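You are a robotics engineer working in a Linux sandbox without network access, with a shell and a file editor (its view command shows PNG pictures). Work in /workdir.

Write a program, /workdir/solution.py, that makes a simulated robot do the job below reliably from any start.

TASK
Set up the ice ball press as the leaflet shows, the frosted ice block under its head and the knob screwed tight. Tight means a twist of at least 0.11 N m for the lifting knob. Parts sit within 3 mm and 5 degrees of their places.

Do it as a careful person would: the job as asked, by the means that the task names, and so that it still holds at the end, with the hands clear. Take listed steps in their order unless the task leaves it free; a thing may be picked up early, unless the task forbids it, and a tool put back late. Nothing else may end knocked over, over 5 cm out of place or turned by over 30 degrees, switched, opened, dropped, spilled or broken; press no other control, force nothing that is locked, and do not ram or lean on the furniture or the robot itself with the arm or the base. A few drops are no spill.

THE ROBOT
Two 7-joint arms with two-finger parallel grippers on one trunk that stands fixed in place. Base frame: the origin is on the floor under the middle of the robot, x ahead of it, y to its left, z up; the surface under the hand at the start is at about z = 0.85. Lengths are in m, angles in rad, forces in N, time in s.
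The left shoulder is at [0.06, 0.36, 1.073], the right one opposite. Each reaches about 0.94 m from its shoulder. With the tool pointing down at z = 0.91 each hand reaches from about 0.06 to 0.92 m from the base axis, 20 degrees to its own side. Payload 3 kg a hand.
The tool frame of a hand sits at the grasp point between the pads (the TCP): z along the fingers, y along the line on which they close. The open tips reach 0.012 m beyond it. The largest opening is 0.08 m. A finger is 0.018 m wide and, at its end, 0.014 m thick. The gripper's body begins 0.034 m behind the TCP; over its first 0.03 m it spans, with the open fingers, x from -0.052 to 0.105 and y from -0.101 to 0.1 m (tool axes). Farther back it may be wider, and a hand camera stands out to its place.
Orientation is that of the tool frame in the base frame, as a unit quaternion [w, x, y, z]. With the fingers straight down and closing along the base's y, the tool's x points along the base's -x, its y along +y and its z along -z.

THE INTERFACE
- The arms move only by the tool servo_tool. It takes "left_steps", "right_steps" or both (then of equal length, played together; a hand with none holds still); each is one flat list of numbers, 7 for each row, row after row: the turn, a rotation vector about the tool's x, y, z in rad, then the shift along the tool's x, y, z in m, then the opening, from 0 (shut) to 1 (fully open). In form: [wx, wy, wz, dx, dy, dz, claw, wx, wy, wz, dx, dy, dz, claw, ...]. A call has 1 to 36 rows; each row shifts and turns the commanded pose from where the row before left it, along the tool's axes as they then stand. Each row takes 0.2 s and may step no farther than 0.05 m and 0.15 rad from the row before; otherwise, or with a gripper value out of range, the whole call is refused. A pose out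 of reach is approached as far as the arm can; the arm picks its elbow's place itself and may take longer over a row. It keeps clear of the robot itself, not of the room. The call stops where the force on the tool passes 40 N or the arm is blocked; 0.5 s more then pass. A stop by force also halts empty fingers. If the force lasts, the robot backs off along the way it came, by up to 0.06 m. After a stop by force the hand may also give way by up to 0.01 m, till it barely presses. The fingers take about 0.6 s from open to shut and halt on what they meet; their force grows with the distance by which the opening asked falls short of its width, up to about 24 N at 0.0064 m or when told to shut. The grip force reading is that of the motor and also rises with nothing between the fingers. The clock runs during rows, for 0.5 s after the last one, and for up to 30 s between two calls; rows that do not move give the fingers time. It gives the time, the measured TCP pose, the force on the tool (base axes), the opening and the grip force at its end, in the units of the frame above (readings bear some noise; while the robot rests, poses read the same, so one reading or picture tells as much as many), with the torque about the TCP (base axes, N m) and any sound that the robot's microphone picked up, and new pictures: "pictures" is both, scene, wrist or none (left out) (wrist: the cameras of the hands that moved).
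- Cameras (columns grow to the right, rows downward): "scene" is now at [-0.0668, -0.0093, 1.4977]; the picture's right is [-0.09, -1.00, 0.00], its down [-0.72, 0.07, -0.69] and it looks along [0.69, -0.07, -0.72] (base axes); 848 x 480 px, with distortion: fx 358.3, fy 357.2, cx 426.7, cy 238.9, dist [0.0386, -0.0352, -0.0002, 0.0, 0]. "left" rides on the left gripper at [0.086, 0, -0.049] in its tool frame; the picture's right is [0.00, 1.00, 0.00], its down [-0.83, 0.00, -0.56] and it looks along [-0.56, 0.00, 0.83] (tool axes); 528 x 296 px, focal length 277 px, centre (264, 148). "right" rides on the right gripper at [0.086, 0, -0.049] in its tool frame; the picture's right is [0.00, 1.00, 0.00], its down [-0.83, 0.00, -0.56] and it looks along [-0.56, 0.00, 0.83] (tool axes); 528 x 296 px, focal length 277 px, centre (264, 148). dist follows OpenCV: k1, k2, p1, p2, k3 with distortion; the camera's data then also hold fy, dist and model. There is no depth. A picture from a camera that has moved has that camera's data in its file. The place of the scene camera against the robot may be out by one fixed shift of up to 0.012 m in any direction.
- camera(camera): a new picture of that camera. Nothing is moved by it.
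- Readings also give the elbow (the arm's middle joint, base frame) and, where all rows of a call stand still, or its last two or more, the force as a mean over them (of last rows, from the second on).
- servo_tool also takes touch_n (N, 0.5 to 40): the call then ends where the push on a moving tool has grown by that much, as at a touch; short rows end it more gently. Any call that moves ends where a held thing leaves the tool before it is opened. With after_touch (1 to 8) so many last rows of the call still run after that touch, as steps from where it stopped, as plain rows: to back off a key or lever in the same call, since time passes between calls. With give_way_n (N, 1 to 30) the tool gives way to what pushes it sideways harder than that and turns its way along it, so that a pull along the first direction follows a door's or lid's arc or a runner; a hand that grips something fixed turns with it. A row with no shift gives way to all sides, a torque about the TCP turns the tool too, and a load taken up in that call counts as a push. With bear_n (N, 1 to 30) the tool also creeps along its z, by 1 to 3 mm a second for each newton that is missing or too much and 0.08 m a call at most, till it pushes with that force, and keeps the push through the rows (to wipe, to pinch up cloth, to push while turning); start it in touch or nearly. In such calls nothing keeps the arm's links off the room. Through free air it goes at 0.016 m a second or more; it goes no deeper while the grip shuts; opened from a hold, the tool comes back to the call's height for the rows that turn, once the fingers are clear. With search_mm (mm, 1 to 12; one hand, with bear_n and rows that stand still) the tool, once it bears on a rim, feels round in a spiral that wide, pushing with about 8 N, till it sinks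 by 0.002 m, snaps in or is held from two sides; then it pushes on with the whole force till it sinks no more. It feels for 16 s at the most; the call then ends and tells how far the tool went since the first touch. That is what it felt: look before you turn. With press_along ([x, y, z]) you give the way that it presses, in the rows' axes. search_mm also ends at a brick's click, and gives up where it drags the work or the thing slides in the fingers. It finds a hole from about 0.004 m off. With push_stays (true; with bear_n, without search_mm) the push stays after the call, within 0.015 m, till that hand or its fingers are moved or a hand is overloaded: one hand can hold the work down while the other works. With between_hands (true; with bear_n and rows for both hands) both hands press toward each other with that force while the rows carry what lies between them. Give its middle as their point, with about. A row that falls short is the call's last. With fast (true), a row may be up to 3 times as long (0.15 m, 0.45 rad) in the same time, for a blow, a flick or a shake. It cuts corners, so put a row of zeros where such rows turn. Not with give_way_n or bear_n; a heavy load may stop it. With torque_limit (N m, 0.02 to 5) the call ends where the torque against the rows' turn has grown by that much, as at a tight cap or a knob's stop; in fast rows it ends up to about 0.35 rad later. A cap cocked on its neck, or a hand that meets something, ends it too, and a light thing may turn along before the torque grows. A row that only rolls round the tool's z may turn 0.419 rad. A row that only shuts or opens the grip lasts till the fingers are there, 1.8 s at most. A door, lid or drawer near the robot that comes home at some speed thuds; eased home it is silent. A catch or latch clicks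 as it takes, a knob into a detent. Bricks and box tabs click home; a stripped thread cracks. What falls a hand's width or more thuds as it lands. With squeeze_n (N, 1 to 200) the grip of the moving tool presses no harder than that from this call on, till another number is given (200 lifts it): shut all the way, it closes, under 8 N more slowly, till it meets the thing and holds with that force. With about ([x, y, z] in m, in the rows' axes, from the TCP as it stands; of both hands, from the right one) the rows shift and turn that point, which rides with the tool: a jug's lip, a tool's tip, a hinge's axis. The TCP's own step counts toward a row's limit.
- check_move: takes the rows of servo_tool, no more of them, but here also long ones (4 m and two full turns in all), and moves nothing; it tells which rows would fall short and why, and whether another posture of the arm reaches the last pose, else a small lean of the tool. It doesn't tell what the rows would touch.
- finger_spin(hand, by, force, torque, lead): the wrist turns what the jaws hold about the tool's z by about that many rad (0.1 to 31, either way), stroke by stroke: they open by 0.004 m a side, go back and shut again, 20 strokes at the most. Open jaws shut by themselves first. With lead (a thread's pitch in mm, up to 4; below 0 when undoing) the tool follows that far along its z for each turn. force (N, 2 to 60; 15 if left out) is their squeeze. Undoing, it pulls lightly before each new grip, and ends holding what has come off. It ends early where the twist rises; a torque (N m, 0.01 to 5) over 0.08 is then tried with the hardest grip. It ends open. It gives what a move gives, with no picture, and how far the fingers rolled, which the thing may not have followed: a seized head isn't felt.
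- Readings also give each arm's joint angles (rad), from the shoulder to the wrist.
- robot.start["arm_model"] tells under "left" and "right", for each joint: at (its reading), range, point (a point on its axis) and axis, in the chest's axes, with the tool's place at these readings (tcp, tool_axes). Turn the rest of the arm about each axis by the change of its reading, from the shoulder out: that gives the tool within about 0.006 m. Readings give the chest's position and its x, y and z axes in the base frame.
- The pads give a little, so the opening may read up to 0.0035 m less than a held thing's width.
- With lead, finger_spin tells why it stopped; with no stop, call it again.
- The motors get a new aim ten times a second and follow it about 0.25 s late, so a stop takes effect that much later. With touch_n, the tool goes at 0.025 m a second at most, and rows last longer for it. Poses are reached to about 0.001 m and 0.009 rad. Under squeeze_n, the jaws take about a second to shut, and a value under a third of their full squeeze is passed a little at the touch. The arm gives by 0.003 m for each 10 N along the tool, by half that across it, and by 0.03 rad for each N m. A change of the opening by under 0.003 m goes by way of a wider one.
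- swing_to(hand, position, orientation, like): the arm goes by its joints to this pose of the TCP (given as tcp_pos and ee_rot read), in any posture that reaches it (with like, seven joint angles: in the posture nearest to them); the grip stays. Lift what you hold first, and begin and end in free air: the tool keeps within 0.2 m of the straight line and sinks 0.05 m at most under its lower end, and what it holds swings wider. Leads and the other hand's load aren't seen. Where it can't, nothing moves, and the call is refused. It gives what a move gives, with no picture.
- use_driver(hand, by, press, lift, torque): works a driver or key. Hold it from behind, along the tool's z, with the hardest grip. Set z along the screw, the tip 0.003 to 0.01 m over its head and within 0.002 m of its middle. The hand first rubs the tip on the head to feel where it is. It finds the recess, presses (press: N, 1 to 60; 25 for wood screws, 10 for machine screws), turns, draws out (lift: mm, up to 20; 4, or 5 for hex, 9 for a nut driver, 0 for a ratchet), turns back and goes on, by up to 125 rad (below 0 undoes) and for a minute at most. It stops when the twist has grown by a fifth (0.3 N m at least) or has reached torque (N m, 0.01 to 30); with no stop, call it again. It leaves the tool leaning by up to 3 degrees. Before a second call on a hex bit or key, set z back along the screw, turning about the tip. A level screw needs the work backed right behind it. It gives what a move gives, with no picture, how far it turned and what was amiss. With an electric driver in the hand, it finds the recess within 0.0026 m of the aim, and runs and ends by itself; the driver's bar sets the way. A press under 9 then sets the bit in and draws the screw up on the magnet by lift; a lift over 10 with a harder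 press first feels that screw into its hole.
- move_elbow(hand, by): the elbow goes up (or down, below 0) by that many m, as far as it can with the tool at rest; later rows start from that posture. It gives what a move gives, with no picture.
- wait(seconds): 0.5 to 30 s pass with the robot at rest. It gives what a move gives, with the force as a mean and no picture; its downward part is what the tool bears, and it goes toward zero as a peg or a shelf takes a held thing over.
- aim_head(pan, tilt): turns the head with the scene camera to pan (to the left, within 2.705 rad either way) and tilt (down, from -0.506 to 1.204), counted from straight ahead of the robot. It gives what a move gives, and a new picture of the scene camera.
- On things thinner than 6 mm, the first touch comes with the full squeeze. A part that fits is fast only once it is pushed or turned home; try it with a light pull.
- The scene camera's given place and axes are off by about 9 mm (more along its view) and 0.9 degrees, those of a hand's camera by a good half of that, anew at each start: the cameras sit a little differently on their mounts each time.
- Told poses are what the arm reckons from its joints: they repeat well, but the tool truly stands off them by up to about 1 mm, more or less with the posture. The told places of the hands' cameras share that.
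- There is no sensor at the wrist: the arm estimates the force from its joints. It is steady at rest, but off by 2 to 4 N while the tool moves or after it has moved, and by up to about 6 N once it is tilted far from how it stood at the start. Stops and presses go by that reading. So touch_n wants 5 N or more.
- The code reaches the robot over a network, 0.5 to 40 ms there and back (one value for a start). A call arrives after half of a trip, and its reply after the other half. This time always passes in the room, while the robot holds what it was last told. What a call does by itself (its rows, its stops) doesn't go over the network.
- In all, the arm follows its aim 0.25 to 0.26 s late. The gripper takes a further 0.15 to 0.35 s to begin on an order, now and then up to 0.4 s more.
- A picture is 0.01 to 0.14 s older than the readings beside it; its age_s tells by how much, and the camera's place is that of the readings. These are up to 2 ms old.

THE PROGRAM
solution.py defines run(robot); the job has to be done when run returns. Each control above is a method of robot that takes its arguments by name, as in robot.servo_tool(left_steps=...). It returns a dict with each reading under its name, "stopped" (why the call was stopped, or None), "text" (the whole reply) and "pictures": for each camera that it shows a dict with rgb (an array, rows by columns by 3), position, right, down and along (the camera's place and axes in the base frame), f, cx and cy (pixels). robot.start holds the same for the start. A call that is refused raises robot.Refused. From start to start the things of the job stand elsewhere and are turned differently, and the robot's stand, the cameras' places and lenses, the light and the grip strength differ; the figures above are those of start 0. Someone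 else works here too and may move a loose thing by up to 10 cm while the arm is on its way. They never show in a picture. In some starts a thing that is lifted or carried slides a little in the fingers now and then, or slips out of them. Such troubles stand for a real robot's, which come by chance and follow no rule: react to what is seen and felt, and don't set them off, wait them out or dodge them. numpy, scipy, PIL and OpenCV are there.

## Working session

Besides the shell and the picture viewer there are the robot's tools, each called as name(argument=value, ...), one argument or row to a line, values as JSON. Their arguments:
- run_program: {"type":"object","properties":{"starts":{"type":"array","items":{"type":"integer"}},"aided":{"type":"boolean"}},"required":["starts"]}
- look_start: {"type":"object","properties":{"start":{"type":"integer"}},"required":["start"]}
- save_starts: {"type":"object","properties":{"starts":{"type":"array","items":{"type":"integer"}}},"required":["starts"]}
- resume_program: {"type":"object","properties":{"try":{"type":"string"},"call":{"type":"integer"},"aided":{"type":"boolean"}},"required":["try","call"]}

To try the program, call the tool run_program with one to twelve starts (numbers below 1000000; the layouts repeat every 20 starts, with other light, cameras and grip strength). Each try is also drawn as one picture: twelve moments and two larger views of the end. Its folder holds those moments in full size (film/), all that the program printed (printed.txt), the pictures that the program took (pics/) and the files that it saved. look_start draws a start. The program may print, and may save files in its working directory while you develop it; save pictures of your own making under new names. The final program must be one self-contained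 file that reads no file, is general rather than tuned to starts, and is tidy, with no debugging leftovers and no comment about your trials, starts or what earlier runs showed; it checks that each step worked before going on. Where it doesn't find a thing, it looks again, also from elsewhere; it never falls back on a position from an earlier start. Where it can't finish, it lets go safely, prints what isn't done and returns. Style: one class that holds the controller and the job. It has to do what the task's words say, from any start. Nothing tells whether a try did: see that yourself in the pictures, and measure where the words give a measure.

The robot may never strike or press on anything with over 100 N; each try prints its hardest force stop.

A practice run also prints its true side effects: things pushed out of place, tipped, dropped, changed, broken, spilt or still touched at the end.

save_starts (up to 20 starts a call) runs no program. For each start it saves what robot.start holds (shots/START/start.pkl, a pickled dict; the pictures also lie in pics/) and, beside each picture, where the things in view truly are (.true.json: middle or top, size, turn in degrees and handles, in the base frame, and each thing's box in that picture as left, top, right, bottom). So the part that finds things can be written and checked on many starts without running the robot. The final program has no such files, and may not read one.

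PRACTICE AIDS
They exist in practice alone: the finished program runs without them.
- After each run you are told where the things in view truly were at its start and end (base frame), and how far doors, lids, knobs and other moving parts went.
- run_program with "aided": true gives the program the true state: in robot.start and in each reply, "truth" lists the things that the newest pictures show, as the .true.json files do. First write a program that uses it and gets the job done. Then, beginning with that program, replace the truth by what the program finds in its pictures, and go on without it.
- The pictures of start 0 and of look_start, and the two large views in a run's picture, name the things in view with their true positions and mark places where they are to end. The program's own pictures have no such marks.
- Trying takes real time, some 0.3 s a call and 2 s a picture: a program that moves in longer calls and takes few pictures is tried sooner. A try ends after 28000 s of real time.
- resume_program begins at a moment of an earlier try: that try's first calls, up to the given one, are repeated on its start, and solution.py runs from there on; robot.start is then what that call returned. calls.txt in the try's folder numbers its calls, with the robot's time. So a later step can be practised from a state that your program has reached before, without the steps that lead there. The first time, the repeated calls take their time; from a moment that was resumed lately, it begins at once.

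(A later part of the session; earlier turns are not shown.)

```bash
cd /workdir && cat p5_ctl.py
```

```text
# ---------------------------------------------------------------- the robot and its job

HANDS = {"left": 1, "right": -1}
STEPS = ("rod 1", "rod 2", "ice", "head", "knob")
TABLE = 0.85
TIGHTENING = 0.25        # N m, safely over the 0.11 that counts as tight
TROUBLES, REPEATS = 16, 4     # how many failed steps the job puts up with: in all, and alike
PROBES = ((0, 0), (0, 0), (0.0015, 0), (-0.0015, 0), (0, 0.0012), (0, -0.0012), (0.003, 0), (-0.003, 0))


def kind(key):
    return key.split()[0]


def azimuth(hand, position):
    """The direction from a hand's shoulder to a point."""
    return np.arctan2(position[1] - 0.36 * HANDS[hand], position[0] - 0.06)


def wrist_turn(hand, T):
    """How far a hand pose turns the last joint from the middle of its range."""
    return wrapped(heading(T) - azimuth(hand, T[:3, 3]) + 0.78 * HANDS[hand])


def awkwardness(hand, T):
    """How far out a hand pose is for an arm, and how near the wrist's limit."""
    reach = np.hypot(T[0, 3] - 0.06, T[1, 3] - 0.36 * HANDS[hand])
    return (2 * reach + (max(reach - 0.72, 0) / 0.02) ** 2
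            + (max(abs(wrist_turn(hand, T)) - 2.2, 0) / 0.08) ** 2
            + 0.25 * wrapped(heading(T) + 0.3 * HANDS[hand]) ** 2)


def between(hand, a, b, share):
    """The hand pose part of the way from a to b, turning the way that the wrist can."""
    turns = [wrist_turn(hand, T) + azimuth(hand, T[:3, 3]) for T in (a, b)]
    swing = turns[1] - turns[0]
    unswung = pose(axes=turn((0, 0, -swing)) @ b[:3, :3])
    axes = turn((0, 0, share * swing)) @ a[:3, :3] @ turn(share * turn_between(a, unswung))
    return pose(a[:3, 3] + share * (b[:3, 3] - a[:3, 3]), axes)


def aimed_at(point, yaw, pitch, distance):
    """The hand pose from which the hand's camera looks straight at a point."""
    T = hand_pose((0, 0, 0), yaw, pitch)
    lens = T @ CAMERA
    return shifted(T, point - distance * lens[:3, 2] - lens[:3, 3])


def depth_below(cloud, T):
    """How far points given in the tool's axes reach below the TCP."""
    return -(cloud @ T[2, :3]).min()


def righting_grasps(name, T, table):
    """Grasps of a fallen or hemmed-in part, with their costs and the pitch of the hand that sets it down.

    That pitch stands the part up or brings it a quarter turn nearer to that. At a higher cost
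    it only lays the part flat, for one that leans.
    """
    middle, axis = placed(T, MIDDLES[name]), T[:3, 2]
    across, goal, either_end = np.cross(UP, axis), axis, name in ("rod", "ice")
    if name == "head" and abs(T[2, 1]) > 0.7:
        across, goal, either_end = axis, T[:3, 0], True
    elif name == "head" or abs(axis[2]) > 0.9:
        across = T[:3, 1]
        if axis[2] < -0.6 and not either_end:
            goal, either_end = T[:3, 0], True
    cloud = placed(T, CLOUDS[name])
    leaning = name == "rod" and abs(axis[2]) > 0.01
    length, count = {"rod": (ROD_LENGTH / 2 - 0.007, 13), "head": (0.018, 7)}.get(name, (0.008, 5))
    for yaw in np.arctan2(-across[0], across[1]) + np.array([0, np.pi]):
        toward = hand_pose(middle, yaw)[:3, 0]
        up = -goal if either_end and goal @ toward < 0 else goal
        whole = np.arctan2(up @ toward, up[2])
        swings = [(whole - np.sign(whole) * (np.pi / 2 - RIGHTS_ITSELF[name]), 40.0)] if abs(whole) > 1 else []
        if not leaning:
            swings += [(whole - np.sign(whole) * share * RIGHTS_ITSELF[name], 3 * share) for share in (0, 0.5, 1)]
        for pitch, offset in lattice(np.arange(-0.55, 1.06, 0.1), np.linspace(-length, length, count)):
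            grasp = hand_pose(middle + offset * (up if name == "rod" else toward), yaw, pitch)
            tips, body = depth_below(FINGER_CORNERS, grasp), depth_below(HAND_CORNERS, grasp)
            lowest = max(table + max(tips + 0.0007, body + 0.004), cloud[:, 2].max() - 0.024)
            lift = max(lowest - grasp[2, 3], 0) if name != "rod" else max(table + tips + 0.0007 - grasp[2, 3], 0.003)
            grasp = raised(grasp, lift)
            if (name != "head" and lift > tips - 0.0035) or grasp[2, 3] - body < table + 0.004:
                continue
            held = placed(inverse(grasp), cloud)
            endings = []
            for swing, cost in swings:
                release = hand_pose(middle, yaw, pitch + swing)
                room = depth_below(held, release) - depth_below(HAND_CORNERS, release)
                if room > 0.004:
                    endings.append((cost + (max(0.015 - room, 0) / 0.005) ** 2, pitch + swing))
            if endings and gap(HAND_BOXES, np.eye(4), held) > 0.004:
                cost, ending = min(endings)
                yield cost + (20 if name == "rod" else 2) * pitch ** 2 + 3 * (offset / length) ** 2, grasp, ending


class IceBallPress:
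    """The controller of both arms, and the steps of the job. A step that fails raises
    RuntimeError; the job then puts things in order and goes on from where it stands."""

    def __init__(self, robot):
        self.robot = robot
        self.reading = robot.start
        self.aim = {hand: self.tool(hand) for hand in HANDS}
        self.opening = {hand: FULL_OPENING for hand in HANDS}
        self.held = {hand: None for hand in HANDS}
        self.mount = {camera: np.eye(4) for camera in ("scene", *HANDS)}
        self.calibrated = False
        self.table = TABLE
        self.surface = None      # the middle of the work surface's back edge
        self.things = {}         # the poses of all things whose place is known
        self.seated = {}         # for parts that sit in the holder or the base: in which
        self.last_seen = {}
        self.blocked = []        # hand poses on the way to which the hand met something
        self.tight = False

    # ------------------------------------------------------------ moving

    def tool(self, hand):
        w, x, y, z = self.reading[hand + "_ee_rot"]
        return pose(self.reading[hand + "_tcp_pos"], Rotation.from_quat([x, y, z, w]).as_matrix())

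    def width(self, hand):
        return self.reading[hand + "_grip_width"]

    def rows(self, hand, poses):
        rows = []
        for a, b in zip([self.aim[hand]] + poses, poses):
            rows += [*turn_between(a, b), *placed(inverse(a), b[:3, 3]), self.opening[hand] / FULL_OPENING]
        return {hand + "_steps": [round(float(value), 7) for value in rows]}

    def in_reach(self, hand, *targets):
        poses = [self.aim[hand]]
        for T in targets:
            poses += [between(hand, poses[-1], T, 0.5), T]
        return "every row is in reach" in self.robot.check_move(**self.rows(hand, poses[1:]))["text"]

    def servo(self, hand, poses, **options):
        """Takes the hand through the poses; tells why it was stopped, if it was."""
        for first in range(0, len(poses), 36):
            batch = poses[first:first + 36]
            self.reading = self.robot.servo_tool(**self.rows(hand, batch), **options)
            stopped, there = self.reading["stopped"], self.tool(hand)
            short = (np.linalg.norm(there[:3, 3] - batch[-1][:3, 3]) > 0.004
                     or np.linalg.norm(turn_between(there, batch[-1])) > 0.05)
            self.aim[hand] = there if stopped or short else batch[-1]
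            self.check_hold(hand)
            if stopped or short:
                return stopped
        return None

    def move(self, hand, target, **options):
        """A straight move with a gentle start and stop."""
        start = self.aim[hand]
        distance = np.linalg.norm(target[:3, 3] - start[:3, 3])
        angle = 2 * np.linalg.norm(turn_between(start, between(hand, start, target, 0.5)))
        if "touch_n" in options:
            count = int(max(distance / 0.004, angle / 0.05)) + 1
            shares = np.arange(1, count + 1) / count
        else:
            count = int(max(distance / (0.02 if self.held[hand] else 0.03), angle / 0.08)) + 1
            shares = np.arange(1, count + 1) / count
            shares = shares * shares * (3 - 2 * shares)
        return self.servo(hand, [between(hand, start, target, s) for s in shares], **options)

    def go(self, hand, target):
        """A move through free air, which has to arrive."""
        for _ in range(2):
            stopped = self.move(hand, target)
            if stopped:
                break
            if np.allclose(self.aim[hand], target, atol=0.006):
                return
        raise RuntimeError(f"the {hand} hand did not get through ({stopped})")

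    def settle(self, hand, target, point=(0, 0, 0), tolerance=0.0004):
        """Trims the aim till a point of the tool stands where the target pose has it."""
        for _ in range(8):
            miss = placed(target, point) - placed(self.tool(hand), point)
            lean = turn_between(self.tool(hand), target)
            lean *= np.linalg.norm(lean) > 0.014
            if np.linalg.norm(miss[:2]) < tolerance and abs(miss[2]) < 0.001 and not lean.any():
                return
            self.move(hand, shifted(self.aim[hand] @ pose(axes=turn(0.7 * lean)), 0.7 * miss))

    def close_in(self, hand, target):
        """Brings the open fingers round a thing, by touch."""
        for _ in range(2):
            if not self.move(hand, target, touch_n=7):
                return self.settle(hand, target)
            left = np.linalg.norm(self.tool(hand)[:3, 3] - target[:3, 3])
            self.go(hand, nudged(self.aim[hand], (0, 0, -0.001 if left < 0.003 else -0.008, 0, 0, 0)))
            if left < 0.003:
                return None
        self.blocked.append(target)
        raise RuntimeError(f"the {hand} hand met something on its way down")

    def set_jaws(self, hand, opening, squeeze=FIRM):
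        self.opening[hand] = opening
        self.servo(hand, [self.aim[hand]] * 2, squeeze_n=squeeze)

    def check_hold(self, hand):
        load = self.held[hand]
        if load and (self.width(hand) < load.width - 0.005 or "left the tool" in (self.reading["stopped"] or "")):
            self.held[hand] = None
            self.last_seen[load.key] = self.tool(hand)
            raise RuntimeError(f"the {load.key} slipped out of the fingers")

    def load_cloud(self, hand):
        load = self.held[hand]
        return placed(inverse(load.grip), CLOUDS[kind(load.key)])

    def clearances(self, hand, T, opening, skip=()):
        """The gaps between each thing and the hand, with its load, at pose T."""
        boxes = HAND_BOXES + finger_boxes(opening)
        if self.held[hand]:
            cloud = self.load_cloud(hand)
            boxes = boxes + [np.c_[cloud.min(0), cloud.max(0)]]
        return np.array([gap(boxes, T, placed(at, CLOUDS[kind(key)]))
                         for key, at in self.things.items() if key not in skip] or [1.0])

    def crowding(self, hand, T, opening, skip=()):
        """How near a hand pose comes to things, and to poses that proved to be blocked."""
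        gaps = self.clearances(hand, T, opening, skip)
        blocked = sum(np.linalg.norm((T - other)[:3, 3]) < 0.008 and np.linalg.norm(turn_between(T, other)) < 0.25
                      for other in self.blocked)
        corners = placed(T, [(0, 0.1, -0.034), (0, -0.1, -0.034), (0.105, 0, -0.037), (0, 0, -0.3)])
        aside = np.maximum(np.abs(placed(inverse(self.surface), corners)[:, 0]) - 0.27, 0)
        low = corners[:, 2] < self.table + np.array([0.075, 0.075, 0.075, 0.29])
        return (np.sum((np.maximum(0.02 - gaps, 0) / 0.004) ** 2) + 100 * (gaps.min() < 0) + 40 * blocked
                + aside[low] @ np.array([60, 60, 60, 300])[low])

    def strain(self, hand, T, opening, skip=()):
        return self.crowding(hand, T, opening, skip) + awkwardness(hand, T)

    def in_bounds(self, T):
        """Whether a hand pose keeps to the work surface, away from the counter and the wall."""
        aside = placed(inverse(self.surface) @ T, HAND_CORNERS)[:, 0]
        return -0.43 < aside.min() and aside.max() < 0.35

    def travel(self, hand, target):
        """Goes to a pose above the things: straight if the way is free, else over them."""
        start, opening = self.aim[hand], self.width(hand)
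        needed = np.minimum(0.025, np.minimum(self.clearances(hand, start, opening),
                                              self.clearances(hand, target, opening)) - 0.002)

        def free(a, b):
            return all((self.clearances(hand, between(hand, a, b, share), opening) > needed).all()
                       for share in np.linspace(0, 1, int(apart(a, b) / 0.03) + 10))

        lowest = self.table + 0.13
        if self.held[hand]:
            lowest = self.table + 0.065 + max(depth_below(self.load_cloud(hand), T) for T in (start, target))
        if apart(start, target) < 0.03 and np.linalg.norm(turn_between(start, target)[:2]) < 0.1:
            lowest = self.table
        # A steeply pitched hand would sweep the forearm round, so it turns with its fingers down.
        steep = (max(abs(pitch_of(start)), abs(pitch_of(target))) > 0.5
                 and abs(wrapped(heading(start) - heading(target))) > 0.5)
        for height in np.arange(lowest, lowest + 0.3, 0.02):
            a, b = (raised(T, max(height - T[2, 3], 0)) for T in (start, target))
            way = [a, unpitched(a), unpitched(b), b] if steep else [a, b]
            if all(map(free, way, way[1:])):
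                break
        for T in way + [target]:
            if not np.allclose(T, self.aim[hand], atol=1e-4):
                self.go(hand, T)

    def twist(self, hand):
        """How far the upper arm has rolled; left to grow, that swings the elbow out."""
        return abs(self.reading[hand + "_joint angles"][2])

    def untwist(self, hand, position):
        """Swings an arm that is well above the things back to a plain posture."""
        self.reading = self.robot.swing_to(hand=hand, position=list(position), orientation=[0, 0, 1, 0],
                                           like=self.robot.start[hand + "_joint angles"])
        self.aim[hand] = self.tool(hand)

    def park(self, hand):
        """Takes a hand up and aside."""
        spot = (0.38, 0.33 * HANDS[hand], 1.17)
        if self.twist(hand) > 1.3 and apart(self.aim[hand], pose(spot)) > 0.02:
            self.go(hand, raised(self.aim[hand], spot[2] - self.aim[hand][2, 3]))
            self.untwist(hand, (0.4, 0.18 * HANDS[hand], 1.2))
        if apart(self.aim[hand], pose(spot)) > 0.02:
            self.travel(hand, hand_pose(spot, 0))
        if self.twist(hand) > 0.45:
            self.untwist(hand, spot)

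    def make_room(self, hand):
        for other in HANDS:
            if other != hand or self.twist(hand) > 0.85:
                self.park(other)

    def hand_for(self, T):
        """Gets the hand ready that is best placed to look at a pose."""
        hand = "left" if T[1, 3] > 0 else "right"
        self.make_room(hand)
        self.set_jaws(hand, FULL_OPENING)
        return hand

    # ------------------------------------------------------------ looking

    def look(self, camera):
        self.reading = self.robot.wait(seconds=0.5)
        view = make_view(self.robot.camera(camera=camera)["pictures"][camera])
        view.hand = camera
        if camera in HANDS:
            self.check_hold(camera)
            view.tool = pose(self.tool(camera)[:3, 3], view.told[:3, :3] @ CAMERA[:3, :3].T)
            view.told, view.opening = view.tool @ CAMERA, self.width(camera)
        view.camera = view.told @ self.mount[camera]
        return view

    def look_at(self, hand, point, angles, distance):
        """Looks at a point from the most suitable of some (yaw, pitch), if there is room."""
        def cost(T, farther):
            eye = (T @ CAMERA)[:3, 3]
            hidden = sum(behind(body, at, eye, point[None] + 0.02 * (eye - point) / distance, 0.0)[0]
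                         for key, at in self.things.items() if apart(at, pose(point)) > 0.04
                         for body in SHAPES[kind(key)].solids)
            return self.strain(hand, T, FULL_OPENING) + 8 * hidden + 60 * farther

        options = [(aimed_at(point, yaw, pitch, distance + farther), farther)
                   for yaw, pitch in angles for farther in (0, 0.03, 0.06, 0.11)]
        for T, _ in sorted(options, key=lambda option: cost(*option)):
            if self.in_bounds(T) and self.clearances(hand, T, FULL_OPENING).min() > 0.012 and self.in_reach(hand, T):
                self.travel(hand, T)
                return self.cover(self.look(hand))
        return None

    def cover(self, view, *wanted):
        """Notes in a view all that may hide the wanted things."""
        covering = dict(self.things)
        view.covers = []
        if view.hand in HANDS:
            view.covers = [(box(*sides), view.tool) for sides in finger_boxes(view.opening)]
            load = self.held[view.hand]
            if load:
                covering[load.key] = view.tool @ inverse(load.grip)
        view.covers += [(body, T) for key, T in covering.items() if key not in wanted
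                        for body in SHAPES[kind(key)].solids]
        return view

    def note(self, key, T):
        """Records where a thing stands; what sits in it goes along."""
        before = self.things.get(key)
        if before is not None and SYMMETRY[kind(key)]:
            twist = yaw_of(before) - yaw_of(T)
            T = T @ upright(0, 0, 0, twist - wrapped(twist, SYMMETRY[kind(key)]))
        for rider, support in self.seated.items():
            if support == key:
                self.things[rider] = T @ inverse(before) @ self.things[rider]
        self.things[key] = T

    def forget(self, key):
        self.seated.pop(key, None)
        if key in self.things:
            self.last_seen[key] = self.things.pop(key)

    def survey(self, names):
        """Finds standing things with the head's camera, with both hands out of the way."""
        for hand in HANDS:
            self.park(hand)
        names = list(names)
        for pan, tilt in ((None, None), (0.0, 0.85), (0.2, 0.75), (-0.2, 0.95)):
            if pan is not None:
                self.reading = self.robot.aim_head(pan=pan, tilt=tilt)
            view = self.look("scene")
            for name in list(names):
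                if name == "leaflet":
                    T = search(view, name, self.table, within_reach)
                elif "leaflet" in self.things:
                    T = self.search_surface(view, name)
                else:
                    break
                if T is not None:
                    self.note(name, T)
                    names.remove(name)
            if not names:
                break
        if set(names) - set(STEPS):
            raise RuntimeError("cannot find the " + ", ".join(names))
        return view

    def search_surface(self, view, name):
        return search(view, name, self.table, lambda T: before_leaflet(view, self.things["leaflet"], T))

    def sight(self, view, key, radius=0.012):
        """Measures a standing thing in a hand's picture, where it was or anywhere in view."""
        name, before = kind(key), self.things[key]
        T, score = refine(self.cover(view, key), name, before, radius, 0.15)
        if score < 0.8 and name != "rod" and key not in self.seated:
            view.covers = [(body, at) for body, at in view.covers if at is view.tool]
            nearby = slide_match(view, SHAPES[name], before, 0.11, np.linspace(-0.6, 0.6, 9))
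            for guess in (nearby, self.search_surface(view, name)):
                if guess is not None and before_leaflet(view, self.things["leaflet"], guess):
                    self.note(key, guess)
                    T, score = max((T, score), refine(self.cover(view, key), name, guess, radius, 0.15),
                                   key=lambda pair: pair[1])
                    self.note(key, before)
        if score >= GOOD:
            self.note(key, T)
        return score >= GOOD

    def inspect(self, name):
        """Measures the base or the holder from its long side; returns the picture."""
        for _ in range(3):
            T = self.things[name]
            angles = [(yaw_of(T) + side + bias, 0) for side in (np.pi / 2, -np.pi / 2) for bias in (0, 0.4, -0.4)]
            view = self.look_at(self.hand_for(T), placed(T, (0, 0, 0.07)), angles, 0.23)
            if not (view and self.sight(view, name)):
                self.survey([name])
            elif apart(T, self.things[name]) < 0.01:
                return view
        raise RuntimeError(f"cannot make out the {name}")

    def check_leaflet(self):
        """Measures the leaflet from near by; it stands loose, and a falling part may push it."""
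        panel = self.things["leaflet"] @ PANEL
        angles = [(yaw_of(panel) + np.pi / 2 + bias, -0.1) for bias in (0, 0.3, -0.3)]
        view = self.look_at(self.hand_for(panel), panel[:3, 3], angles, 0.28)
        if view:
            self.sight(view, "leaflet", 0.06)

    def calibrate(self, hand):
        """Finds how the hand's camera sits on its mount, from views round the press base."""
        self.make_room(hand)
        views = []
        for yaw, pitch, distance in ((0, 0, 0.25), (-0.8, 0, 0.185), (0, 0.25, 0.195),
                                     (0.3, -0.25, 0.205), (1.1, 0, 0.185)):
            point = placed(self.things["base"], (0, 0, 0.04))
            for farther in np.arange(0, 0.15, 0.01):
                T = aimed_at(point, -HANDS[hand] * yaw, pitch, distance + farther)
                if self.clearances(hand, T, FULL_OPENING).min() > (0.02 if views else 0.05):
                    break
            self.travel(hand, T)
            view = self.look(hand)
            view.rough = True
            before = self.things["base"]
            if self.sight(view, "base", 0.02 if views else 0.04) and credit(view, "base", self.things["base"]) > 0.75:
                views.append((self.cover(view, "base"), self.things["base"]))
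                before = levelled(self.things["base"], self.table)
            self.note("base", before)
        if len(views) < 4:
            raise RuntimeError("cannot make out the base from near by")
        self.mount[hand], base = fit_mount(views, self.table, 0.001 if hand == "left" else 0)
        self.table = base[2, 3]
        self.note("base", base)

    def take_stock(self):
        """Finds all things, and makes the cameras agree on where they are."""
        self.seated = {}
        view = self.survey(("leaflet", "base", "holder", "ice", "head", "knob"))
        seen = dict(self.things)
        for rod in STEPS[:2]:
            self.things[rod], self.seated[rod] = self.sockets(rod)["holder"], "holder"
        self.calibrate("left")
        shift = self.things["base"][:3, 3] - seen.pop("base")[:3, 3]
        if np.linalg.norm(shift) > 0.045:
            raise RuntimeError("the base is not where it was first seen")
        self.mount["scene"] = inverse(view.told) @ shifted(view.camera, shift)
        for key, T in seen.items():
            if key not in self.seated:
                self.note(key, shifted(T, shift))
        self.surface = self.things["leaflet"]
        self.calibrate("right")
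        self.check_leaflet()
        self.surface = levelled(self.things["leaflet"], self.table)
        self.calibrated = True

    def locate(self, key):
        """Finds a lost part, however it has come to rest."""
        name = kind(key)
        for support in ("holder", "base") if name == "rod" else ():
            view = self.cover(self.inspect(support))
            socket = self.sockets(key)[support]
            if credit(view, name, fit([view], SHAPES[name], socket, SNUG)) > 0.55 and self.examine(key, socket):
                return
        self.check_leaflet()
        centre = self.surface @ pose((0, -0.16, 0))
        last = self.last_seen.get(key, centre)
        views, tried = [], []
        for pair in (((last, 0.0), (centre, 0.8)), ((centre, -0.8), (last, 2.2)), ((last, -2.2), (centre, 0.0))):
            for T, yaw in pair:
                angles = [(yaw + bias, 0.2) for bias in (0, 0.3, -0.3, 0.6, -0.6)]
                view = self.look_at(self.hand_for(T), levelled(T, self.table)[:3, 3], angles, 0.33)
                views += [view] if view else []
            for guess in suspects(views, name, self.surface, self.things["leaflet"]) if views else ():
                if not any(np.linalg.norm(placed(guess, MIDDLES[name]) - other) < 0.012 for other in tried):
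                    tried.append(placed(guess, MIDDLES[name]))
                    if self.examine(key, guess):
                        return
        raise RuntimeError(f"cannot find the {key}")

    def examine(self, key, guess):
        """Whether two near views find a part where it seems to be; if so, its pose is recorded."""
        name = kind(key)
        hand, point = self.hand_for(guess), placed(guess, MIDDLES[name])
        lying_rod = name == "rod" and tilt_of(guess) > 0.1
        yaws = heading(guess) + np.array([0.5, -0.5]) * np.pi if lying_rod else np.arange(-3, 3, 0.5)
        views = [self.look_at(hand, point, [(yaw + bias, 0.05) for yaw in yaws for bias in (0, 0.25, -0.25)], 0.21)]
        if not views[0]:
            return False
        yaw = heading(views[0].tool)
        angles = [(yaw + side, 0.05) for side in (1.1, -1.1, 1.5, -1.5, 1.9, -1.9) if not lying_rod]
        if lying_rod or name != "rod":
            angles += [(yaw, 0.7)] + [(yaw + np.pi + bias, pitch) for bias in (0, 0.4, -0.4) for pitch in (0.1, 0.4)]
        views.append(self.look_at(hand, point, angles, 0.21))
        if not views[1]:
            return False
        T = resolve_rod(views, guess, self.table) if name == "rod" else resolve_part(views, name, guess)
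        if T is None:
            return False
        self.things[key] = T
        if name == "rod" and not lying_rod:
            for rod in STEPS[:2]:
                for support, socket in self.sockets(rod).items():
                    if apart(T, socket) < 0.004:
                        self.things[key] = socket
                        if support == "holder" or rod == key:
                            self.seated[key] = support
        return True
```

```bash
cd /workdir && cat p6_job.py
```

```text
    # ------------------------------------------------------------ taking and letting go

    def variants(self, name, T):
        """The poses that a part's symmetry makes equal to T."""
        step = SYMMETRY[name] or np.pi / 12
        return [T @ upright(0, 0, 0, yaw) for yaw in np.arange(0, 2 * np.pi - 0.01, step)]

    def plan_grasp(self, key, hands):
        """The best hand, variant of the part's pose, grip on that, and opening of the jaws.

        Where the part is hemmed in, the jaws open less, or they take the head higher up.
        """
        name = kind(key)
        usual = GRIPS[name]
        heights = (usual.height, HEAD_HEIGHT + 0.003) if name == "head" else (usual.height,)
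        options = [Record(hand=hand, at=T, grip=hand_pose((0, 0, height), 0), opening=opening)
                   for hand in hands for T in self.variants(name, self.things[key])
                   for height in heights for opening in (usual.opening, usual.width + 0.012)]
        return min(options, key=lambda option: (
            self.strain(option.hand, option.at @ option.grip, option.opening, skip=(key,))
            + 8 * (option.opening != usual.opening) + 20 * (option.grip[2, 3] != usual.height)))

    def reach_for(self, key):
        """Looks at a part from above till it is sure of its place, and goes down round it.

        Gives the hand and its grip, or None if there is no room for the hand.
        """
        name = kind(key)
        landmark = "holder" if self.seated.get(key) == "holder" else key
        plan = self.plan_grasp(key, HANDS)
        hand = plan.hand
        self.make_room(hand)
        for _ in range(6):
            before = plan
            if name != "rod" and key not in self.seated and self.clearances(
                    hand, plan.at @ plan.grip, plan.opening, (key,)).min() < 0.001:
                return None
            self.set_jaws(hand, plan.opening)
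            self.travel(hand, raised(plan.at @ plan.grip, 0.04 if name == "rod" else 0.07))
            if not self.sight(self.look(hand), landmark):
                self.forget(key)
                raise RuntimeError(f"the {key} is not where it was")
            plan = self.plan_grasp(key, [hand])
            if apart(before.at, plan.at) < 0.004 and abs(wrapped(yaw_of(before.at) - yaw_of(plan.at))) < 0.3:
                break
        else:
            raise RuntimeError(f"cannot get a steady sight of the {key}")
        if plan.opening != before.opening:
            self.set_jaws(hand, plan.opening)
        self.close_in(hand, plan.at @ plan.grip)
        view = self.cover(self.look(hand), key)
        seen = fit([view], SHAPES[name], plan.at, (0.002, 0.002, 0, 0, 0, 0.02))
        if credit(view, name, seen) < 0.5 or apart(seen, plan.at) > 0.004:
            if name == "rod":
                self.forget(key)
            raise RuntimeError(f"the {key} is no longer between the fingers")
        plan.grip[::2, 3] = placed(inverse(plan.at), self.tool(hand)[:3, 3])[::2]
        return hand, plan.grip

    def grasp(self, hand, key, grip, widths, squeeze=FIRM):
        """Shuts the jaws on a part that has to measure between two widths."""
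        self.set_jaws(hand, 0.0, squeeze)
        self.forget(key)
        if not widths[0] < self.width(hand) < widths[1]:
            raise RuntimeError(f"the fingers missed the {key}")
        self.held[hand] = Record(key=key, grip=grip, width=self.width(hand), fallen=False)

    def let_go(self, hand):
        """Opens the fingers, notes where the part stays, and draws the hand up from it."""
        load, self.held[hand] = self.held[hand], None
        if load:
            self.things[load.key] = self.tool(hand) @ inverse(load.grip)
        self.set_jaws(hand, min(self.width(hand) + 0.02, FULL_OPENING))
        self.go(hand, raised(self.aim[hand], 0.07))

    def gauge(self, view, height_known=False):
        """Measures how the part sits in the fingers, where it may have slid."""
        load = self.held[view.hand]
        name = kind(load.key)
        self.cover(view, load.key)
        spread = (0, 0.0003, 0, 0.002, 0.01, 0) if name == "rod" else (0.0007, 0.0005, 0, 0, 0, 0.005)
        stayed = fit([view], SHAPES[name], view.tool @ inverse(load.grip), spread, (3, 2.5), load.grip)
        slid = in_fingers(view, name, load.grip, height_known)
        merits = [foot_credit(view, name, T) + credit(view, name, T) for T in (stayed, slid)]
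        if merits[1] > max(merits[0] + 0.25, 1.3):
            load.grip = inverse(slid) @ view.tool
        elif merits[0] > 1.3:
            load.grip = inverse(stayed) @ view.tool

    # ------------------------------------------------------------ putting things right

    def set_down(self, hand, pitch):
        """Puts the held part on a clear spot of the table, with the hand at this pitch."""
        height = depth_below(self.load_cloud(hand), hand_pose((0, 0, 0), 0, pitch))
        spots = placed(self.surface, lattice(np.arange(-0.18, 0.19, 0.03), np.arange(-0.25, -0.06, 0.03), [height]))
        others = np.vstack([placed(T, CLOUDS[kind(key)]) for key, T in self.things.items()])
        others = others[others[:, 2] < self.table + 0.08, :2]
        costs = [(max(0.09 - np.linalg.norm(others - spot[:2], axis=1).min(), 0) / 0.01) ** 2
                 + 8 * apart(pose(spot), self.aim[hand]) for spot in spots]
        options = [(costs[k], hand_pose(spots[k], yaw, pitch))
                   for k in np.argsort(costs)[:20] for yaw in np.arange(-3, 3.2, 0.4)]
        options.sort(key=lambda option: option[0] + self.strain(hand, option[1], self.width(hand) + 0.02))
        for _, T in [option for option in options if self.in_bounds(option[1])][:120]:
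            here, there = raised(self.aim[hand], 0.08), raised(T, 0.08)
            if self.in_reach(hand, here, unpitched(here), unpitched(there), there, T):
                break
        else:
            raise RuntimeError(f"there is no place to put the {self.held[hand].key} down")
        self.travel(hand, raised(T, 0.015))
        self.settle(hand, raised(T, 0.015), tolerance=0.003)
        self.move(hand, raised(self.aim[hand], -0.025), touch_n=5)
        self.let_go(hand)

    def stand_up(self, key):
        """Takes a fallen or hemmed-in part to a clear spot, and turns it towards standing."""
        name, T = kind(key), self.things[key]
        options = []
        for cost, grasp, pitch in righting_grasps(name, T, self.table):
            extent = np.ptp(placed(inverse(grasp) @ T, CLOUDS[name])[:, 1])
            for opening in np.unique(np.minimum(extent + np.array([0.026, 0.018, 0.01]), FULL_OPENING)):
                crowding = self.crowding("left", grasp, opening, (key,)) - 500 * opening
                options += [(cost + crowding + awkwardness(hand, grasp), hand, grasp, pitch, opening, extent)
                            for hand in HANDS]
        for _, hand, grasp, pitch, opening, extent in sorted(options, key=lambda option: option[0])[:40]:
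            back = nudged(grasp, (0, 0, -0.06, 0, 0, 0))
            self.make_room(hand)
            if self.in_bounds(back) and self.in_reach(hand, unpitched(raised(back, 0.08)), back, grasp):
                break
        else:
            self.forget(key)
            raise RuntimeError(f"cannot get at the {key}")
        self.set_jaws(hand, opening)
        self.travel(hand, back)
        self.forget(key)
        self.close_in(hand, grasp)
        there = self.tool(hand)
        self.grasp(hand, key, inverse(T) @ there, (0.65 * extent, extent + 0.004))
        self.held[hand].fallen = True
        self.go(hand, raised(self.aim[hand], 0.03))
        self.set_down(hand, pitch + pitch_of(there) - pitch_of(grasp))
        left = self.things[key]
        if name in ("rod", "ice") and tilt_of(left) > np.pi / 2:
            left = left @ pose(2 * MIDDLES[name], turn((np.pi, 0, 0)))
        self.things[key] = levelled(left, self.table)
        if tilt_of(left) > 0.4:
            self.forget(key)

    def put_in_order(self):
        """After a failed step: frees the hands, and checks what has been built so far."""
        for hand in HANDS:
            self.aim[hand] = self.tool(hand)
            load = self.held[hand]
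            if load:
                self.go(hand, raised(self.aim[hand], 0.06))
                upright_pitch = pitch_of(load.grip)
                self.set_down(hand, pitch_of(self.aim[hand]) if load.fallen else upright_pitch)
                self.forget(load.key)
            elif self.aim[hand][2, 3] < self.table + 0.2:
                self.let_go(hand)
            else:
                self.set_jaws(hand, FULL_OPENING)
        if self.calibrated:
            view = self.inspect("base")
            done = [key for key in STEPS if self.seated.get(key) == "base"]
            for key in STEPS[3:] if "head" in done else STEPS[:len(done) + 1]:
                if (key in done or kind(key) != "rod") and not self.in_place(view, key) and key in done:
                    self.forget(key)

    # ------------------------------------------------------------ the steps of the leaflet

    def sockets(self, rod):
        """The poses of a rod in the holder and in the base."""
        side = 1 if rod == "rod 1" else -1
        return {"holder": self.things["holder"] @ pose((side * HOLDER_SPAN, 0, HOLDER_FOOT)),
                "base": self.things["base"] @ pose((side * HOLE_SPAN, 0, HOLE_FOOT))}

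    def seat_of(self, key):
        """Where a part belongs, and how far above that it first meets the press."""
        base = self.things["base"]
        head = SEAT + ICE_HEIGHT - HEAD_RECESS
        if key == "ice":
            return base @ pose((0, 0, SEAT)), BLOCK_TOP - SEAT
        if key == "head":
            return base @ pose((0, 0, head)), HOLE_FOOT + ROD_LENGTH - head
        if key == "knob":
            x, y, _ = placed(self.things["head"], (0, 0, HEAD_HEIGHT))
            return upright(x, y, base[2, 3] + head + HEAD_HEIGHT, yaw_of(base)), STUD_TOP - HEAD_HEIGHT
        return self.sockets(key)["base"], BLOCK_TOP - HOLE_FOOT

    def in_place(self, view, key):
        """Whether a picture shows a part in its seat; if so, that is recorded."""
        if key == "knob" and self.seated.get("head") != "base":
            return False
        name, seat = kind(key), self.seat_of(key)[0]
        self.cover(view, key)
        heights = np.arange(0, 0.011, 0.001) if name == "knob" else [0.0]
        yaws = np.linspace(-0.2, 0.2, 5) if name == "knob" else np.linspace(-0.08, 0.08, 5)
        line = np.linspace(-0.002, 0.002, 5)
        T = best_match([view], SHAPES[name], [seat @ upright(0, 0, 0, yaw) for yaw in yaws],
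                       lattice(line, line, heights), 1.0)
        T = fit([view], SHAPES[name], T, (0.001, 0.001, 0.002, 0.01, 0.01, 0.05 * bool(SYMMETRY[name])), (4, 2.5, 2.5))
        rise = T[2, 3] - seat[2, 3]
        if credit(view, name, T) < GOOD or apart(T, seat) > 0.004 or rise > (0.012 if name == "knob" else 0.0025):
            return False
        if name == "head":
            T = fit([view], SHAPES[name], levelled(T, seat[2, 3]), (0.002, 0.002, 0, 0, 0, 0.05), (4, 2.5))
        self.things[key], self.seated[key] = T if SYMMETRY[name] else seat, "base"
        return True

    def over_seat(self, hand, height, yaw):
        """The hand pose that holds its part this high above the part's seat."""
        load = self.held[hand]
        return self.seat_of(load.key)[0] @ upright(0, 0, height, yaw) @ load.grip

    def hover(self, hand, height, yaw, height_known):
        """Holds the part over its seat till the press is seen to stay put, and measures the part."""
        landmark = "head" if self.held[hand].key == "knob" else "base"
        for _ in range(4):
            before = self.things[landmark]
            self.travel(hand, self.over_seat(hand, height, yaw))
            view = self.look(hand)
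            if not (self.sight(view, landmark) or self.sight(view, "base")):
                break
            self.gauge(view, height_known)
            if apart(before, self.things[landmark]) < 0.004:
                return
        raise RuntimeError("cannot make out the press")

    def lower(self, hand, depth):
        """Lowers the held part by touch; tells how far above its seat it stopped, if it did."""
        load = self.held[hand]
        if not self.move(hand, raised(self.aim[hand], -depth), touch_n=6):
            return np.inf
        return (self.tool(hand) @ inverse(load.grip))[2, 3] - self.seat_of(load.key)[0][2, 3]

    def wiggle(self, hand):
        """Works a part that has caught on a chamfer a little way in, and eases off again."""
        start = self.aim[hand]
        angles = np.linspace(0.8, 4 * np.pi, 16)
        radii = 0.0012 * np.sin(angles / 4)
        shifts = np.c_[radii * np.cos(angles), radii * np.sin(angles), -np.minimum(0.0007 * angles, 0.005)]
        self.servo(hand, [shifted(start, shift) for shift in shifts] + [raised(start, -0.002)])

    def insert(self, hand):
        """Carries the held part over its place and lowers it till it sits."""
        load = self.held[hand]
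        name, entry = kind(load.key), self.seat_of(load.key)[1]
        clear = 0.115 if name == "ice" else entry + 0.028
        highest = {"rod": 0.01, "ice": 0.0016, "head": 0.0025, "knob": 0.0095}[name]
        yaw = min((0, np.pi) if name in ("ice", "head") else (np.pi / 2, -np.pi / 2),
                  key=lambda yaw: self.strain(hand, self.over_seat(hand, entry + 0.1, yaw), self.width(hand)))
        stood_on_top = False
        for attempt, probe in enumerate(PROBES):
            self.hover(hand, clear, yaw, stood_on_top)
            if name == "ice":
                self.go(hand, self.over_seat(hand, 0.1, yaw))
            target = nudged(self.over_seat(hand, entry + 0.005, yaw), (*probe, 0, 0, 0, 0))
            self.go(hand, target)
            self.set_jaws(hand, 0.0)
            self.settle(hand, target, inverse(load.grip)[:3, 3])
            first = height = self.lower(hand, entry + 0.017 + 0.002 * attempt)
            if highest < height < entry + 0.002 and name in ("rod", "head"):
                self.wiggle(hand)
                height = self.lower(hand, entry + 0.014)
            if highest < height < entry + 0.004 and (name == "knob" or name == "head" and attempt):
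                self.servo(hand, [self.aim[hand]] * 2, bear_n=8, search_mm=3)
                self.aim[hand] = self.tool(hand)
                height = self.lower(hand, entry + 0.01)
            if height < highest or (name == "knob" and height < first - 0.0025 < entry + 0.002):
                return
            stood_on_top = name in ("rod", "head") and entry - 0.006 < first < entry + 0.02
            if stood_on_top:
                load.grip = raised(load.grip, height - np.clip(first, entry - 0.002, entry))
            self.go(hand, self.over_seat(hand, clear, yaw))
        raise RuntimeError(f"the {load.key} does not go in")

    def screw_down(self, hand):
        """Turns the knob that rests on its stud till the twist says that it is tight."""
        self.held[hand] = None
        self.things["knob"] = self.seat_of("knob")[0]
        for _ in range(4):
            self.reading = self.robot.finger_spin(hand=hand, by=25, lead=THREAD_PITCH, torque=TIGHTENING)
            self.aim[hand] = self.tool(hand)
            if self.reading["stopped"]:
                break
        stopped = self.reading["stopped"] or ""
        self.let_go(hand)
        view = self.look(hand)
        if not (self.in_place(view, "head") and self.in_place(view, "knob")):
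            self.forget("knob")
            raise RuntimeError("the knob is not on its stud")
        gap_left = self.things["knob"][2, 3] - self.seat_of("knob")[0][2, 3]
        self.tight = gap_left < 0.003 and ("rose to the torque" in stopped or "too hard" in stopped)
        if not self.tight:
            raise RuntimeError("the knob is not tight yet")

    def fit_part(self, key):
        """One step: takes a part from wherever it is and puts it in its place."""
        name = kind(key)
        for _ in range(5):
            if key not in self.things:
                self.locate(key)
            if self.seated.get(key) == "base":
                return None
            ready = tilt_of(self.things[key]) < (0.15 if name == "head" else 0.4) and self.reach_for(key)
            if ready:
                break
            self.stand_up(key)
        else:
            raise RuntimeError(f"the {key} does not stay standing")
        hand, grip = ready
        self.grasp(hand, key, grip, GRIPS[name].width + np.array([-0.003, 0.003]), GRIPS[name].squeeze)
        self.go(hand, raised(self.aim[hand], 0.04 if name == "rod" else 0.02))
        self.insert(hand)
        if key == "knob":
            return self.screw_down(hand)
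        self.let_go(hand)
        if not self.in_place(self.look(hand), key):
            self.forget(key)
            raise RuntimeError(f"the {key} is not in its place")
        return None

    def square_head(self):
        """Tightening drags the head round in its play; this sets it straight again."""
        grip = hand_pose((0, 0, HEAD_HEIGHT + 0.003), 0)
        for attempt in range(4):
            seat, head = self.seat_of("head")[0], self.things["head"]
            twist = wrapped(yaw_of(head) - yaw_of(seat), np.pi)
            if attempt and abs(twist) < 0.04 and apart(head, seat) < 0.0015:
                return
            if attempt:
                hand, T = min(((hand, T) for hand in HANDS for T in self.variants("head", head)),
                              key=lambda option: self.strain(option[0], option[1] @ grip, FULL_OPENING, self.seated))
                self.make_room(hand)
                self.set_jaws(hand, FULL_OPENING)
                self.travel(hand, raised(T @ grip, 0.06))
                self.close_in(hand, T @ grip)
                self.set_jaws(hand, 0.0)
                back = shifted(T @ upright(0, 0, 0, -1.25 * twist), (seat - head)[:3, 3])
                self.move(hand, back @ grip, touch_n=15)
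                self.let_go(hand)
            view = self.inspect("base")
            if not (self.in_place(view, "head") and self.in_place(view, "knob")):
                raise RuntimeError("the press does not look as it should")

    def work(self):
        if not self.calibrated:
            self.take_stock()
        for key in STEPS:
            if self.seated.get(key) != "base":
                self.fit_part(key)
        if not self.tight:
            self.screw_down(self.reach_for("knob")[0])
        self.square_head()
        for hand in HANDS:
            self.park(hand)

    def give_up(self):
        """Lets go safely and tells what is left to do."""
        try:
            self.put_in_order()
            for hand in HANDS:
                self.park(hand)
        except (RuntimeError, self.robot.Refused) as trouble:
            print("Trouble:", trouble)
        left = [f"the {key} is not in place" for key in STEPS if self.seated.get(key) != "base"]
        left += ["the knob is not tight"] * (not self.tight)
        print("Not done:", "; ".join(left) or "the last check of the press")

    def run(self):
        troubles = []
        while len(troubles) < TROUBLES and all(troubles.count(text) < REPEATS for text in troubles):
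            try:
                if troubles:
                    self.put_in_order()
                self.work()
                print("The press is set up and the knob is tight.")
                return
            except (RuntimeError, self.robot.Refused) as trouble:
                print("Trouble:", trouble)
                troubles.append(str(trouble).split(" (")[0])
        self.give_up()


def run(robot):
    IceBallPress(robot).run()
```

```bash
cd /workdir && cat devtail.py; cat brief.sh; cat t18.py; cat t19.py
```

```text
# ---- development logging (not part of the final program)
import pickle as _pk, traceback as _tb
_NAMES={'ice press base':'base','guide rod':'rod','frosted ice block':'ice','press head':'head','lifting knob':'knob','rod holder':'holder','leaflet':'leaflet'}
_out=open('dev.txt','w'); _pics=[]; _state={'truth':None,'n':0,'prev':{}}
_print=print
def print(*a): 
    _out.write(' '.join(str(x) for x in a)+'\n'); _out.flush()
def _mm(v): return np.round(np.array(v)*1000,1).tolist()
class _Robot:
    def __init__(s,r): s._r=r; s.start=r.start; s.Refused=r.Refused
    def __getattr__(s,n):
        def f(**kw):
            r=getattr(s._r,n)(**kw); _state['n']+=1
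            extra=[x[:150] for x in r['text'].split('\n') if not x.startswith(('left','right','chest','head','time','taken','fingers rolled','strokes')) and 'changed by as much' not in x]
            extra=[x for x in extra if x!='every row is in reach' and not x.startswith(('hardest press','stops so far'))]
            if n=='swing_to': extra.append(str(np.round(_state['read'][kw['hand']+'_joint angles'],1))+'->'+str(np.round(r[kw['hand']+'_joint angles'],1)))
            if extra: print('  [%d %s t=%s]'%(_state['n'],n,r.get('time')),extra)
            if n=='camera':
                _state['truth']=r.get('truth'); _pics.append(dict(call=_state['n'],hand=kw['camera'],pic=r['pictures'][kw['camera']],truth=r.get('truth'),read=_state.get('read'),fits=[],tag=''))
            elif n!='check_move': _state['read']={k:v for k,v in r.items() if k not in ('pictures','truth','text')}
            return r
        return f
def _vs(name,T):
    c=[t for t in _state['truth'] or [] if _NAMES.get(t['name'])==name]
    if not c: return ''
    mid=placed(T,(0,.097*(name=='leaflet'),{'leaflet':.133,'base':.028,'rod':.055,'ice':.022,'head':.0265,'knob':.015,'holder':.015}[name]))
    t=min(c,key=lambda t:np.linalg.norm(mid-t['centre']))
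    dy=np.degrees(wrapped(yaw_of(T)-np.radians(t['yaw']+90*(name=='holder')),SYMMETRY[name])) if SYMMETRY[name] else 0
    return 'err %s %.1f tilt %.1f/%s'%(_mm(mid-t['centre']),dy,np.degrees(tilt_of(T)),t['tilt'])
def _wrap(name,after):
    f=getattr(IceBallPress,name)
    def g(self,*a,**k):
        r=f(self,*a,**k); after(self,r,*a); return r
    setattr(IceBallPress,name,g)
def _look(s,v,cam): _pics[-1].update(told=v.told,camera=v.camera,things=dict(s.things),tool=getattr(v,'tool',None),opening=getattr(v,'opening',None),held=s.held.get(cam) and (s.held[cam].key,s.held[cam].grip.copy()))
def _sight(s,ok,v,name,*a):
    T=s.things[name]; s.cover(v,name); _pics[-1]['fits'].append((name,T)); _pics[-1]['tag']+=' sight '+name
    print('#%d'%(len(_pics)-1),v.hand[0],'sight',name,ok,'%.2f'%credit(v,kind(name),T),_vs(kind(name),T))
def _intool(name,v):
    c=[t for t in _state['truth'] or [] if _NAMES.get(t['name'])==name]
    if not c: return ''
    t=min(c,key=lambda t:np.linalg.norm(v.tool[:3,3]-t['centre']))
    return 'true in tool %s tilt %s'%(_mm(placed(inverse(v.tool),t['centre'])),t['tilt'])
def _gauge(s,r,v,*a):
    l=s.held[v.hand]; T=v.tool@inverse(l.grip); _pics[-1]['fits'].append((l.key,T)); _pics[-1]['tag']+=' gauge '+l.key; s.cover(v,l.key)
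    print('#%d'%(len(_pics)-1),v.hand[0],'gauge',l.key,'%.2f'%credit(v,kind(l.key),T),_vs(kind(l.key),T),_intool(kind(l.key),v))
def _true(name): return [(t['centre'],t['tilt']) for t in _state['truth'] or [] if _NAMES.get(t['name'])==name]
def _inp(s,ok,v,key):
    print('#%d'%(len(_pics)-1),'in_place',key,ok,'%.2f'%_state['credit'])
def _exam(s,ok,key,guess):
    name=kind(key); T=s.things[key] if ok else None
    print('#%d'%(len(_pics)-1),'examine',name,'guess',_mm(placed(guess,MIDDLES[name])),'->',T is not None and _vs(name,T),'truth',_true(name))
    for p in _pics[-2:]: p['fits'].append((name,T if T is not None else guess)); p['guess']=guess; p['tag']+=' examine'
_credit=credit
def credit(*a):
    _state['credit']=_credit(*a); return _state['credit']
_wrap('lower',lambda s,r,h,d:print(s.held[h].key,'height %.1f'%(r*1000)))
_wrap('in_place',_inp); _wrap('examine',_exam)
_wrap('set_down',lambda s,r,h,p:print('set down',h,'pitch %.2f'%p,'yaw %.2f'%heading(s.aim[h]),_mm(s.aim[h][:3,3]),'elbow',s.reading[h+'_elbow']))
_wrap('look',_look); _wrap('sight',_sight); _wrap('gauge',_gauge)
_wrap('calibrate',lambda s,r,h:print('calibrated',h,_mm(s.mount[h][:3,3]),'table',_mm(s.table),_vs('base',s.things['base'])))
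def run(robot):
    try: IceBallPress(_Robot(robot)).run()
    except Exception: print(_tb.format_exc()[-700:]); _print('EXC',_tb.format_exc()[-150:])
    finally: _pk.dump(_pics,open('log.pkl','wb'))
# brief.sh RUN [width] [start]: dev logs without routine lines
for d in runs/$1_start${3:-*}; do echo "== $d"; grep -v -E "sight (base|holder|ice|head|knob) True (0\.[89]|1\.0)|^None|twist at the wrist|^calibrated|in_place .* True (0\.[89]|1\.0)|the tool touched|gauge .* (0\.[789][0-9]|1\.00) err|^ +(File|self|return|raise|~|\^)|^[~^]" $d/dev.txt | cut -c1-${2:-170} | head -${4:-45}; done
exec(open('/workdir/show.py').read()); exec(open('p5_ctl.py').read()+open('p6_job.py').read())
def ctl(l):
    c=IceBallPress.__new__(IceBallPress); c.things=dict(l['things']); c.table=c.things['base'][2,3]; c.held={h:None for h in HANDS}; c.spurned=[]; return c
if __name__=='__main__' and sys.argv[0].endswith('t18.py'):
    L=load('25:2'); l=L[17]; c=ctl(l); T=l['fits'][0][1]
    t0=time.time(); G=sorted(righting_grasps('rod',T,c.table),key=lambda o:o[0]); ch={}
    for o in G: ch.setdefault(o[1].tobytes(),o)
    O=sorted([(cost+c.strain(h,g,op)-500*op,h,g,p,op) for cost,g,p in ch.values() for h in HANDS for op in (.036,.028,.02)],key=lambda o:o[0]); print(len(O),time.time()-t0)
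    for o in O[:40:6]:
        g=o[2]; print('%.1f'%o[0],o[1],'yaw %.2f p %.2f->%.2f'%(heading(g),pitch_of(g),o[3]),o[4],g[:3,3],c.clearances(o[1],g,o[4]).min().round(4),placed(inverse(c.things['leaflet'])@nudged(g,(0,0,-.06,0,0,0)),HAND_CORNERS)[:,0].min().round(3))
exec(open('/workdir/t18.py').read())
out=[]
for s in range(20):
    v,th=shot(s,'scene'); c=IceBallPress.__new__(IceBallPress); c.table=.85; c.held={h:None for h in HANDS}; c.blocked=[]
    c.things={n:T for n,T in th if n!='rod'}
    if len(c.things)<6: out.append(f'{s}:missing'); continue
    for k in ('rod 1','rod 2'): c.things[k]=c.seat_of(k)[0]
    r=[]
    for k in ('ice','head','knob'):
        p=c.plan_grasp(k,HANDS); r.append('%.0f%s'%(1000*c.clearances(p.hand,p.at@p.grip,p.opening,(k,)).min(),'*'*(p.opening!=GRIPS[k].opening)+'^'*int(p.grip[2,3]!=GRIPS[k].height)))
        c.things[k]=c.seat_of(k)[0]
    out.append(f'{s}:'+','.join(r))
print(' '.join(out))
```

```bash
cd /workdir; cat runs/032_start34/dev.txt | cut -c1-260 | head -40; ls runs/032_start34 | head -20; cat p1_geom.py
```

```text
#1 l sight base True 0.99 err [7.9, 6.2, -9.3] 0.3 tilt 0.4/0
#2 l sight base True 1.00 err [1.8, 10.2, -9.1] 0.4 tilt 0.6/0
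#3 l sight base True 1.00 err [5.0, 5.9, -10.8] 0.2 tilt 0.4/0
#4 l sight base True 0.97 err [10.9, 2.5, -7.4] 0.3 tilt 0.5/0
#5 l sight base True 0.99 err [7.3, -3.9, -9.4] 0.3 tilt 0.3/0
calibrated left [-3.4, -1.1, -12.1] table 849.9 err [-0.5, 1.2, -0.1] 0.4 tilt 0.0/0
#6 r sight base True 1.00 err [-1.9, 1.4, 3.3] 0.7 tilt 0.1/0
#7 r sight base True 0.94 err [-1.0, 2.4, 3.8] 0.8 tilt 0.4/0
#8 r sight base True 0.98 err [-1.1, 1.4, 3.9] 0.8 tilt 0.4/0
#9 r sight base True 0.92 err [-2.8, 0.4, 2.9] 0.6 tilt 0.3/0
#10 r sight base True 1.00 err [-1.6, -0.3, 3.6] 0.7 tilt 0.1/0
calibrated right [-0.5, -1.4, 3.9] table 849.9 err [-0.3, 0.8, -0.1] 0.5 tilt 0.0/0
#11 r sight leaflet True 1.00 err [0.7, 2.1, -0.1] 0.4 tilt 0.0/0
Trouble: the left hand did not get through (None)
Trouble: the left hand did not get through (None)
Trouble: the left hand did not get through (None)
Trouble: the left hand did not get through (None)
Trouble: the left hand did not get through (None)
Not done: the rod 1 is not in place; the rod 2 is not in place; the ice is not in place; the head is not in place; the knob is not in place; the knob is not tight
calls.txt
dev.txt
film
film.png
log.pkl
pics
printed.txt
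solution.py
"""Sets up the ice ball press: guide rods, ice block, head, and the knob screwed tight.

Every part is found by laying its known shape over the edges in the pictures. The hand
cameras are first calibrated on the press base; each part is then measured on the table,
measured again in the fingers, lowered by touch, and checked in its place.
"""
from types import SimpleNamespace as Record

import cv2
import numpy as np
from scipy.spatial import ConvexHull
from scipy.spatial.transform import Rotation

# ---------------------------------------------------------------- poses (4 x 4 matrices)

UP = np.array([0.0, 0.0, 1.0])
DOWN = np.diag([-1.0, 1.0, -1.0])


def pose(position=(0, 0, 0), axes=np.eye(3)):
    T = np.eye(4)
    T[:3, :3], T[:3, 3] = axes, position
    return T


def turn(vector):
    return cv2.Rodrigues(np.array(vector, float))[0]


def turn_between(a, b):
    """The rotation vector, in the axes of pose a, that turns a into b."""
    return Rotation.from_matrix(a[:3, :3].T @ b[:3, :3]).as_rotvec()


def upright(x, y, z, yaw=0.0):
    return pose((x, y, z), turn((0, 0, yaw)))


def hand_pose(position, yaw, pitch=0.0):
    """Fingers down; at yaw 0 the hand's camera is on the robot's side."""
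    return pose(position, turn((0, 0, yaw)) @ DOWN @ turn((0, pitch, 0)))


def nudged(T, step):
    """T after a shift step[:3] and a turn step[3:] in its own axes."""
    return T @ pose(step[:3], turn(step[3:6]))


def shifted(T, shift):
    return pose(shift) @ T


def raised(T, height):
    return shifted(T, height * UP)


def placed(T, points):
    return np.asarray(points) @ T[:3, :3].T + T[:3, 3]


def inverse(T):
    return pose(-T[:3, :3].T @ T[:3, 3], T[:3, :3].T)


def yaw_of(T):
    return np.arctan2(T[1, 0], T[0, 0])


def levelled(T, z):
    return upright(T[0, 3], T[1, 3], z, yaw_of(T))


def heading(T):
    """The yaw of a hand pose."""
    return np.arctan2(-T[0, 1], T[1, 1])


def pitch_of(T):
    """How far a hand pose raises the camera's side."""
    return np.arctan2(T[2, 0], -T[2, 2])


def unpitched(T):
    return hand_pose(T[:3, 3], heading(T))


def tilt_of(T):
    return np.arccos(np.clip(T[2, 2], -1, 1))


def wrapped(angle, period=2 * np.pi):
    return (angle + period / 2) % period - period / 2


def apart(a, b):
    """The level distance between two poses."""
    return np.linalg.norm(a[:2, 3] - b[:2, 3])


# ---------------------------------------------------------------- shapes

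def ring(radius, z, x=0.0, corners=32):
    a = (np.arange(corners) + 0.5) * 2 * np.pi / corners
    return np.c_[x + radius * np.cos(a), radius * np.sin(a), np.full(corners, z)]


def plate(length, width, radius, z):
    """The outline of a rectangle with rounded corners."""
    points = []
    for k, (sx, sy) in enumerate(((1, 1), (-1, 1), (-1, -1), (1, -1))):
        for a in (k + np.linspace(0, 1, 5)) * np.pi / 2:
            points.append((sx * (length / 2 - radius) + radius * np.cos(a),
                           sy * (width / 2 - radius) + radius * np.sin(a), z))
    return np.array(points)


def solid(*layers):
    """The convex body around some point sets."""
    points = np.vstack(layers)
    planes = ConvexHull(points).equations
    _, first = np.unique(planes.round(5), axis=0, return_index=True)
    return Record(points=points, planes=planes[first])


def box(xs, ys, zs):
    return solid([(x, y, z) for x in xs for y in ys for z in zs])


def shape(solids, outlines=(), lines=()):
    """Bodies, the silhouettes (body number, look) and the flat closed lines (points, look).

    The look tells how the inside of an edge differs from its outside.
    """
    return Record(solids=solids, outlines=outlines, lines=lines)
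```

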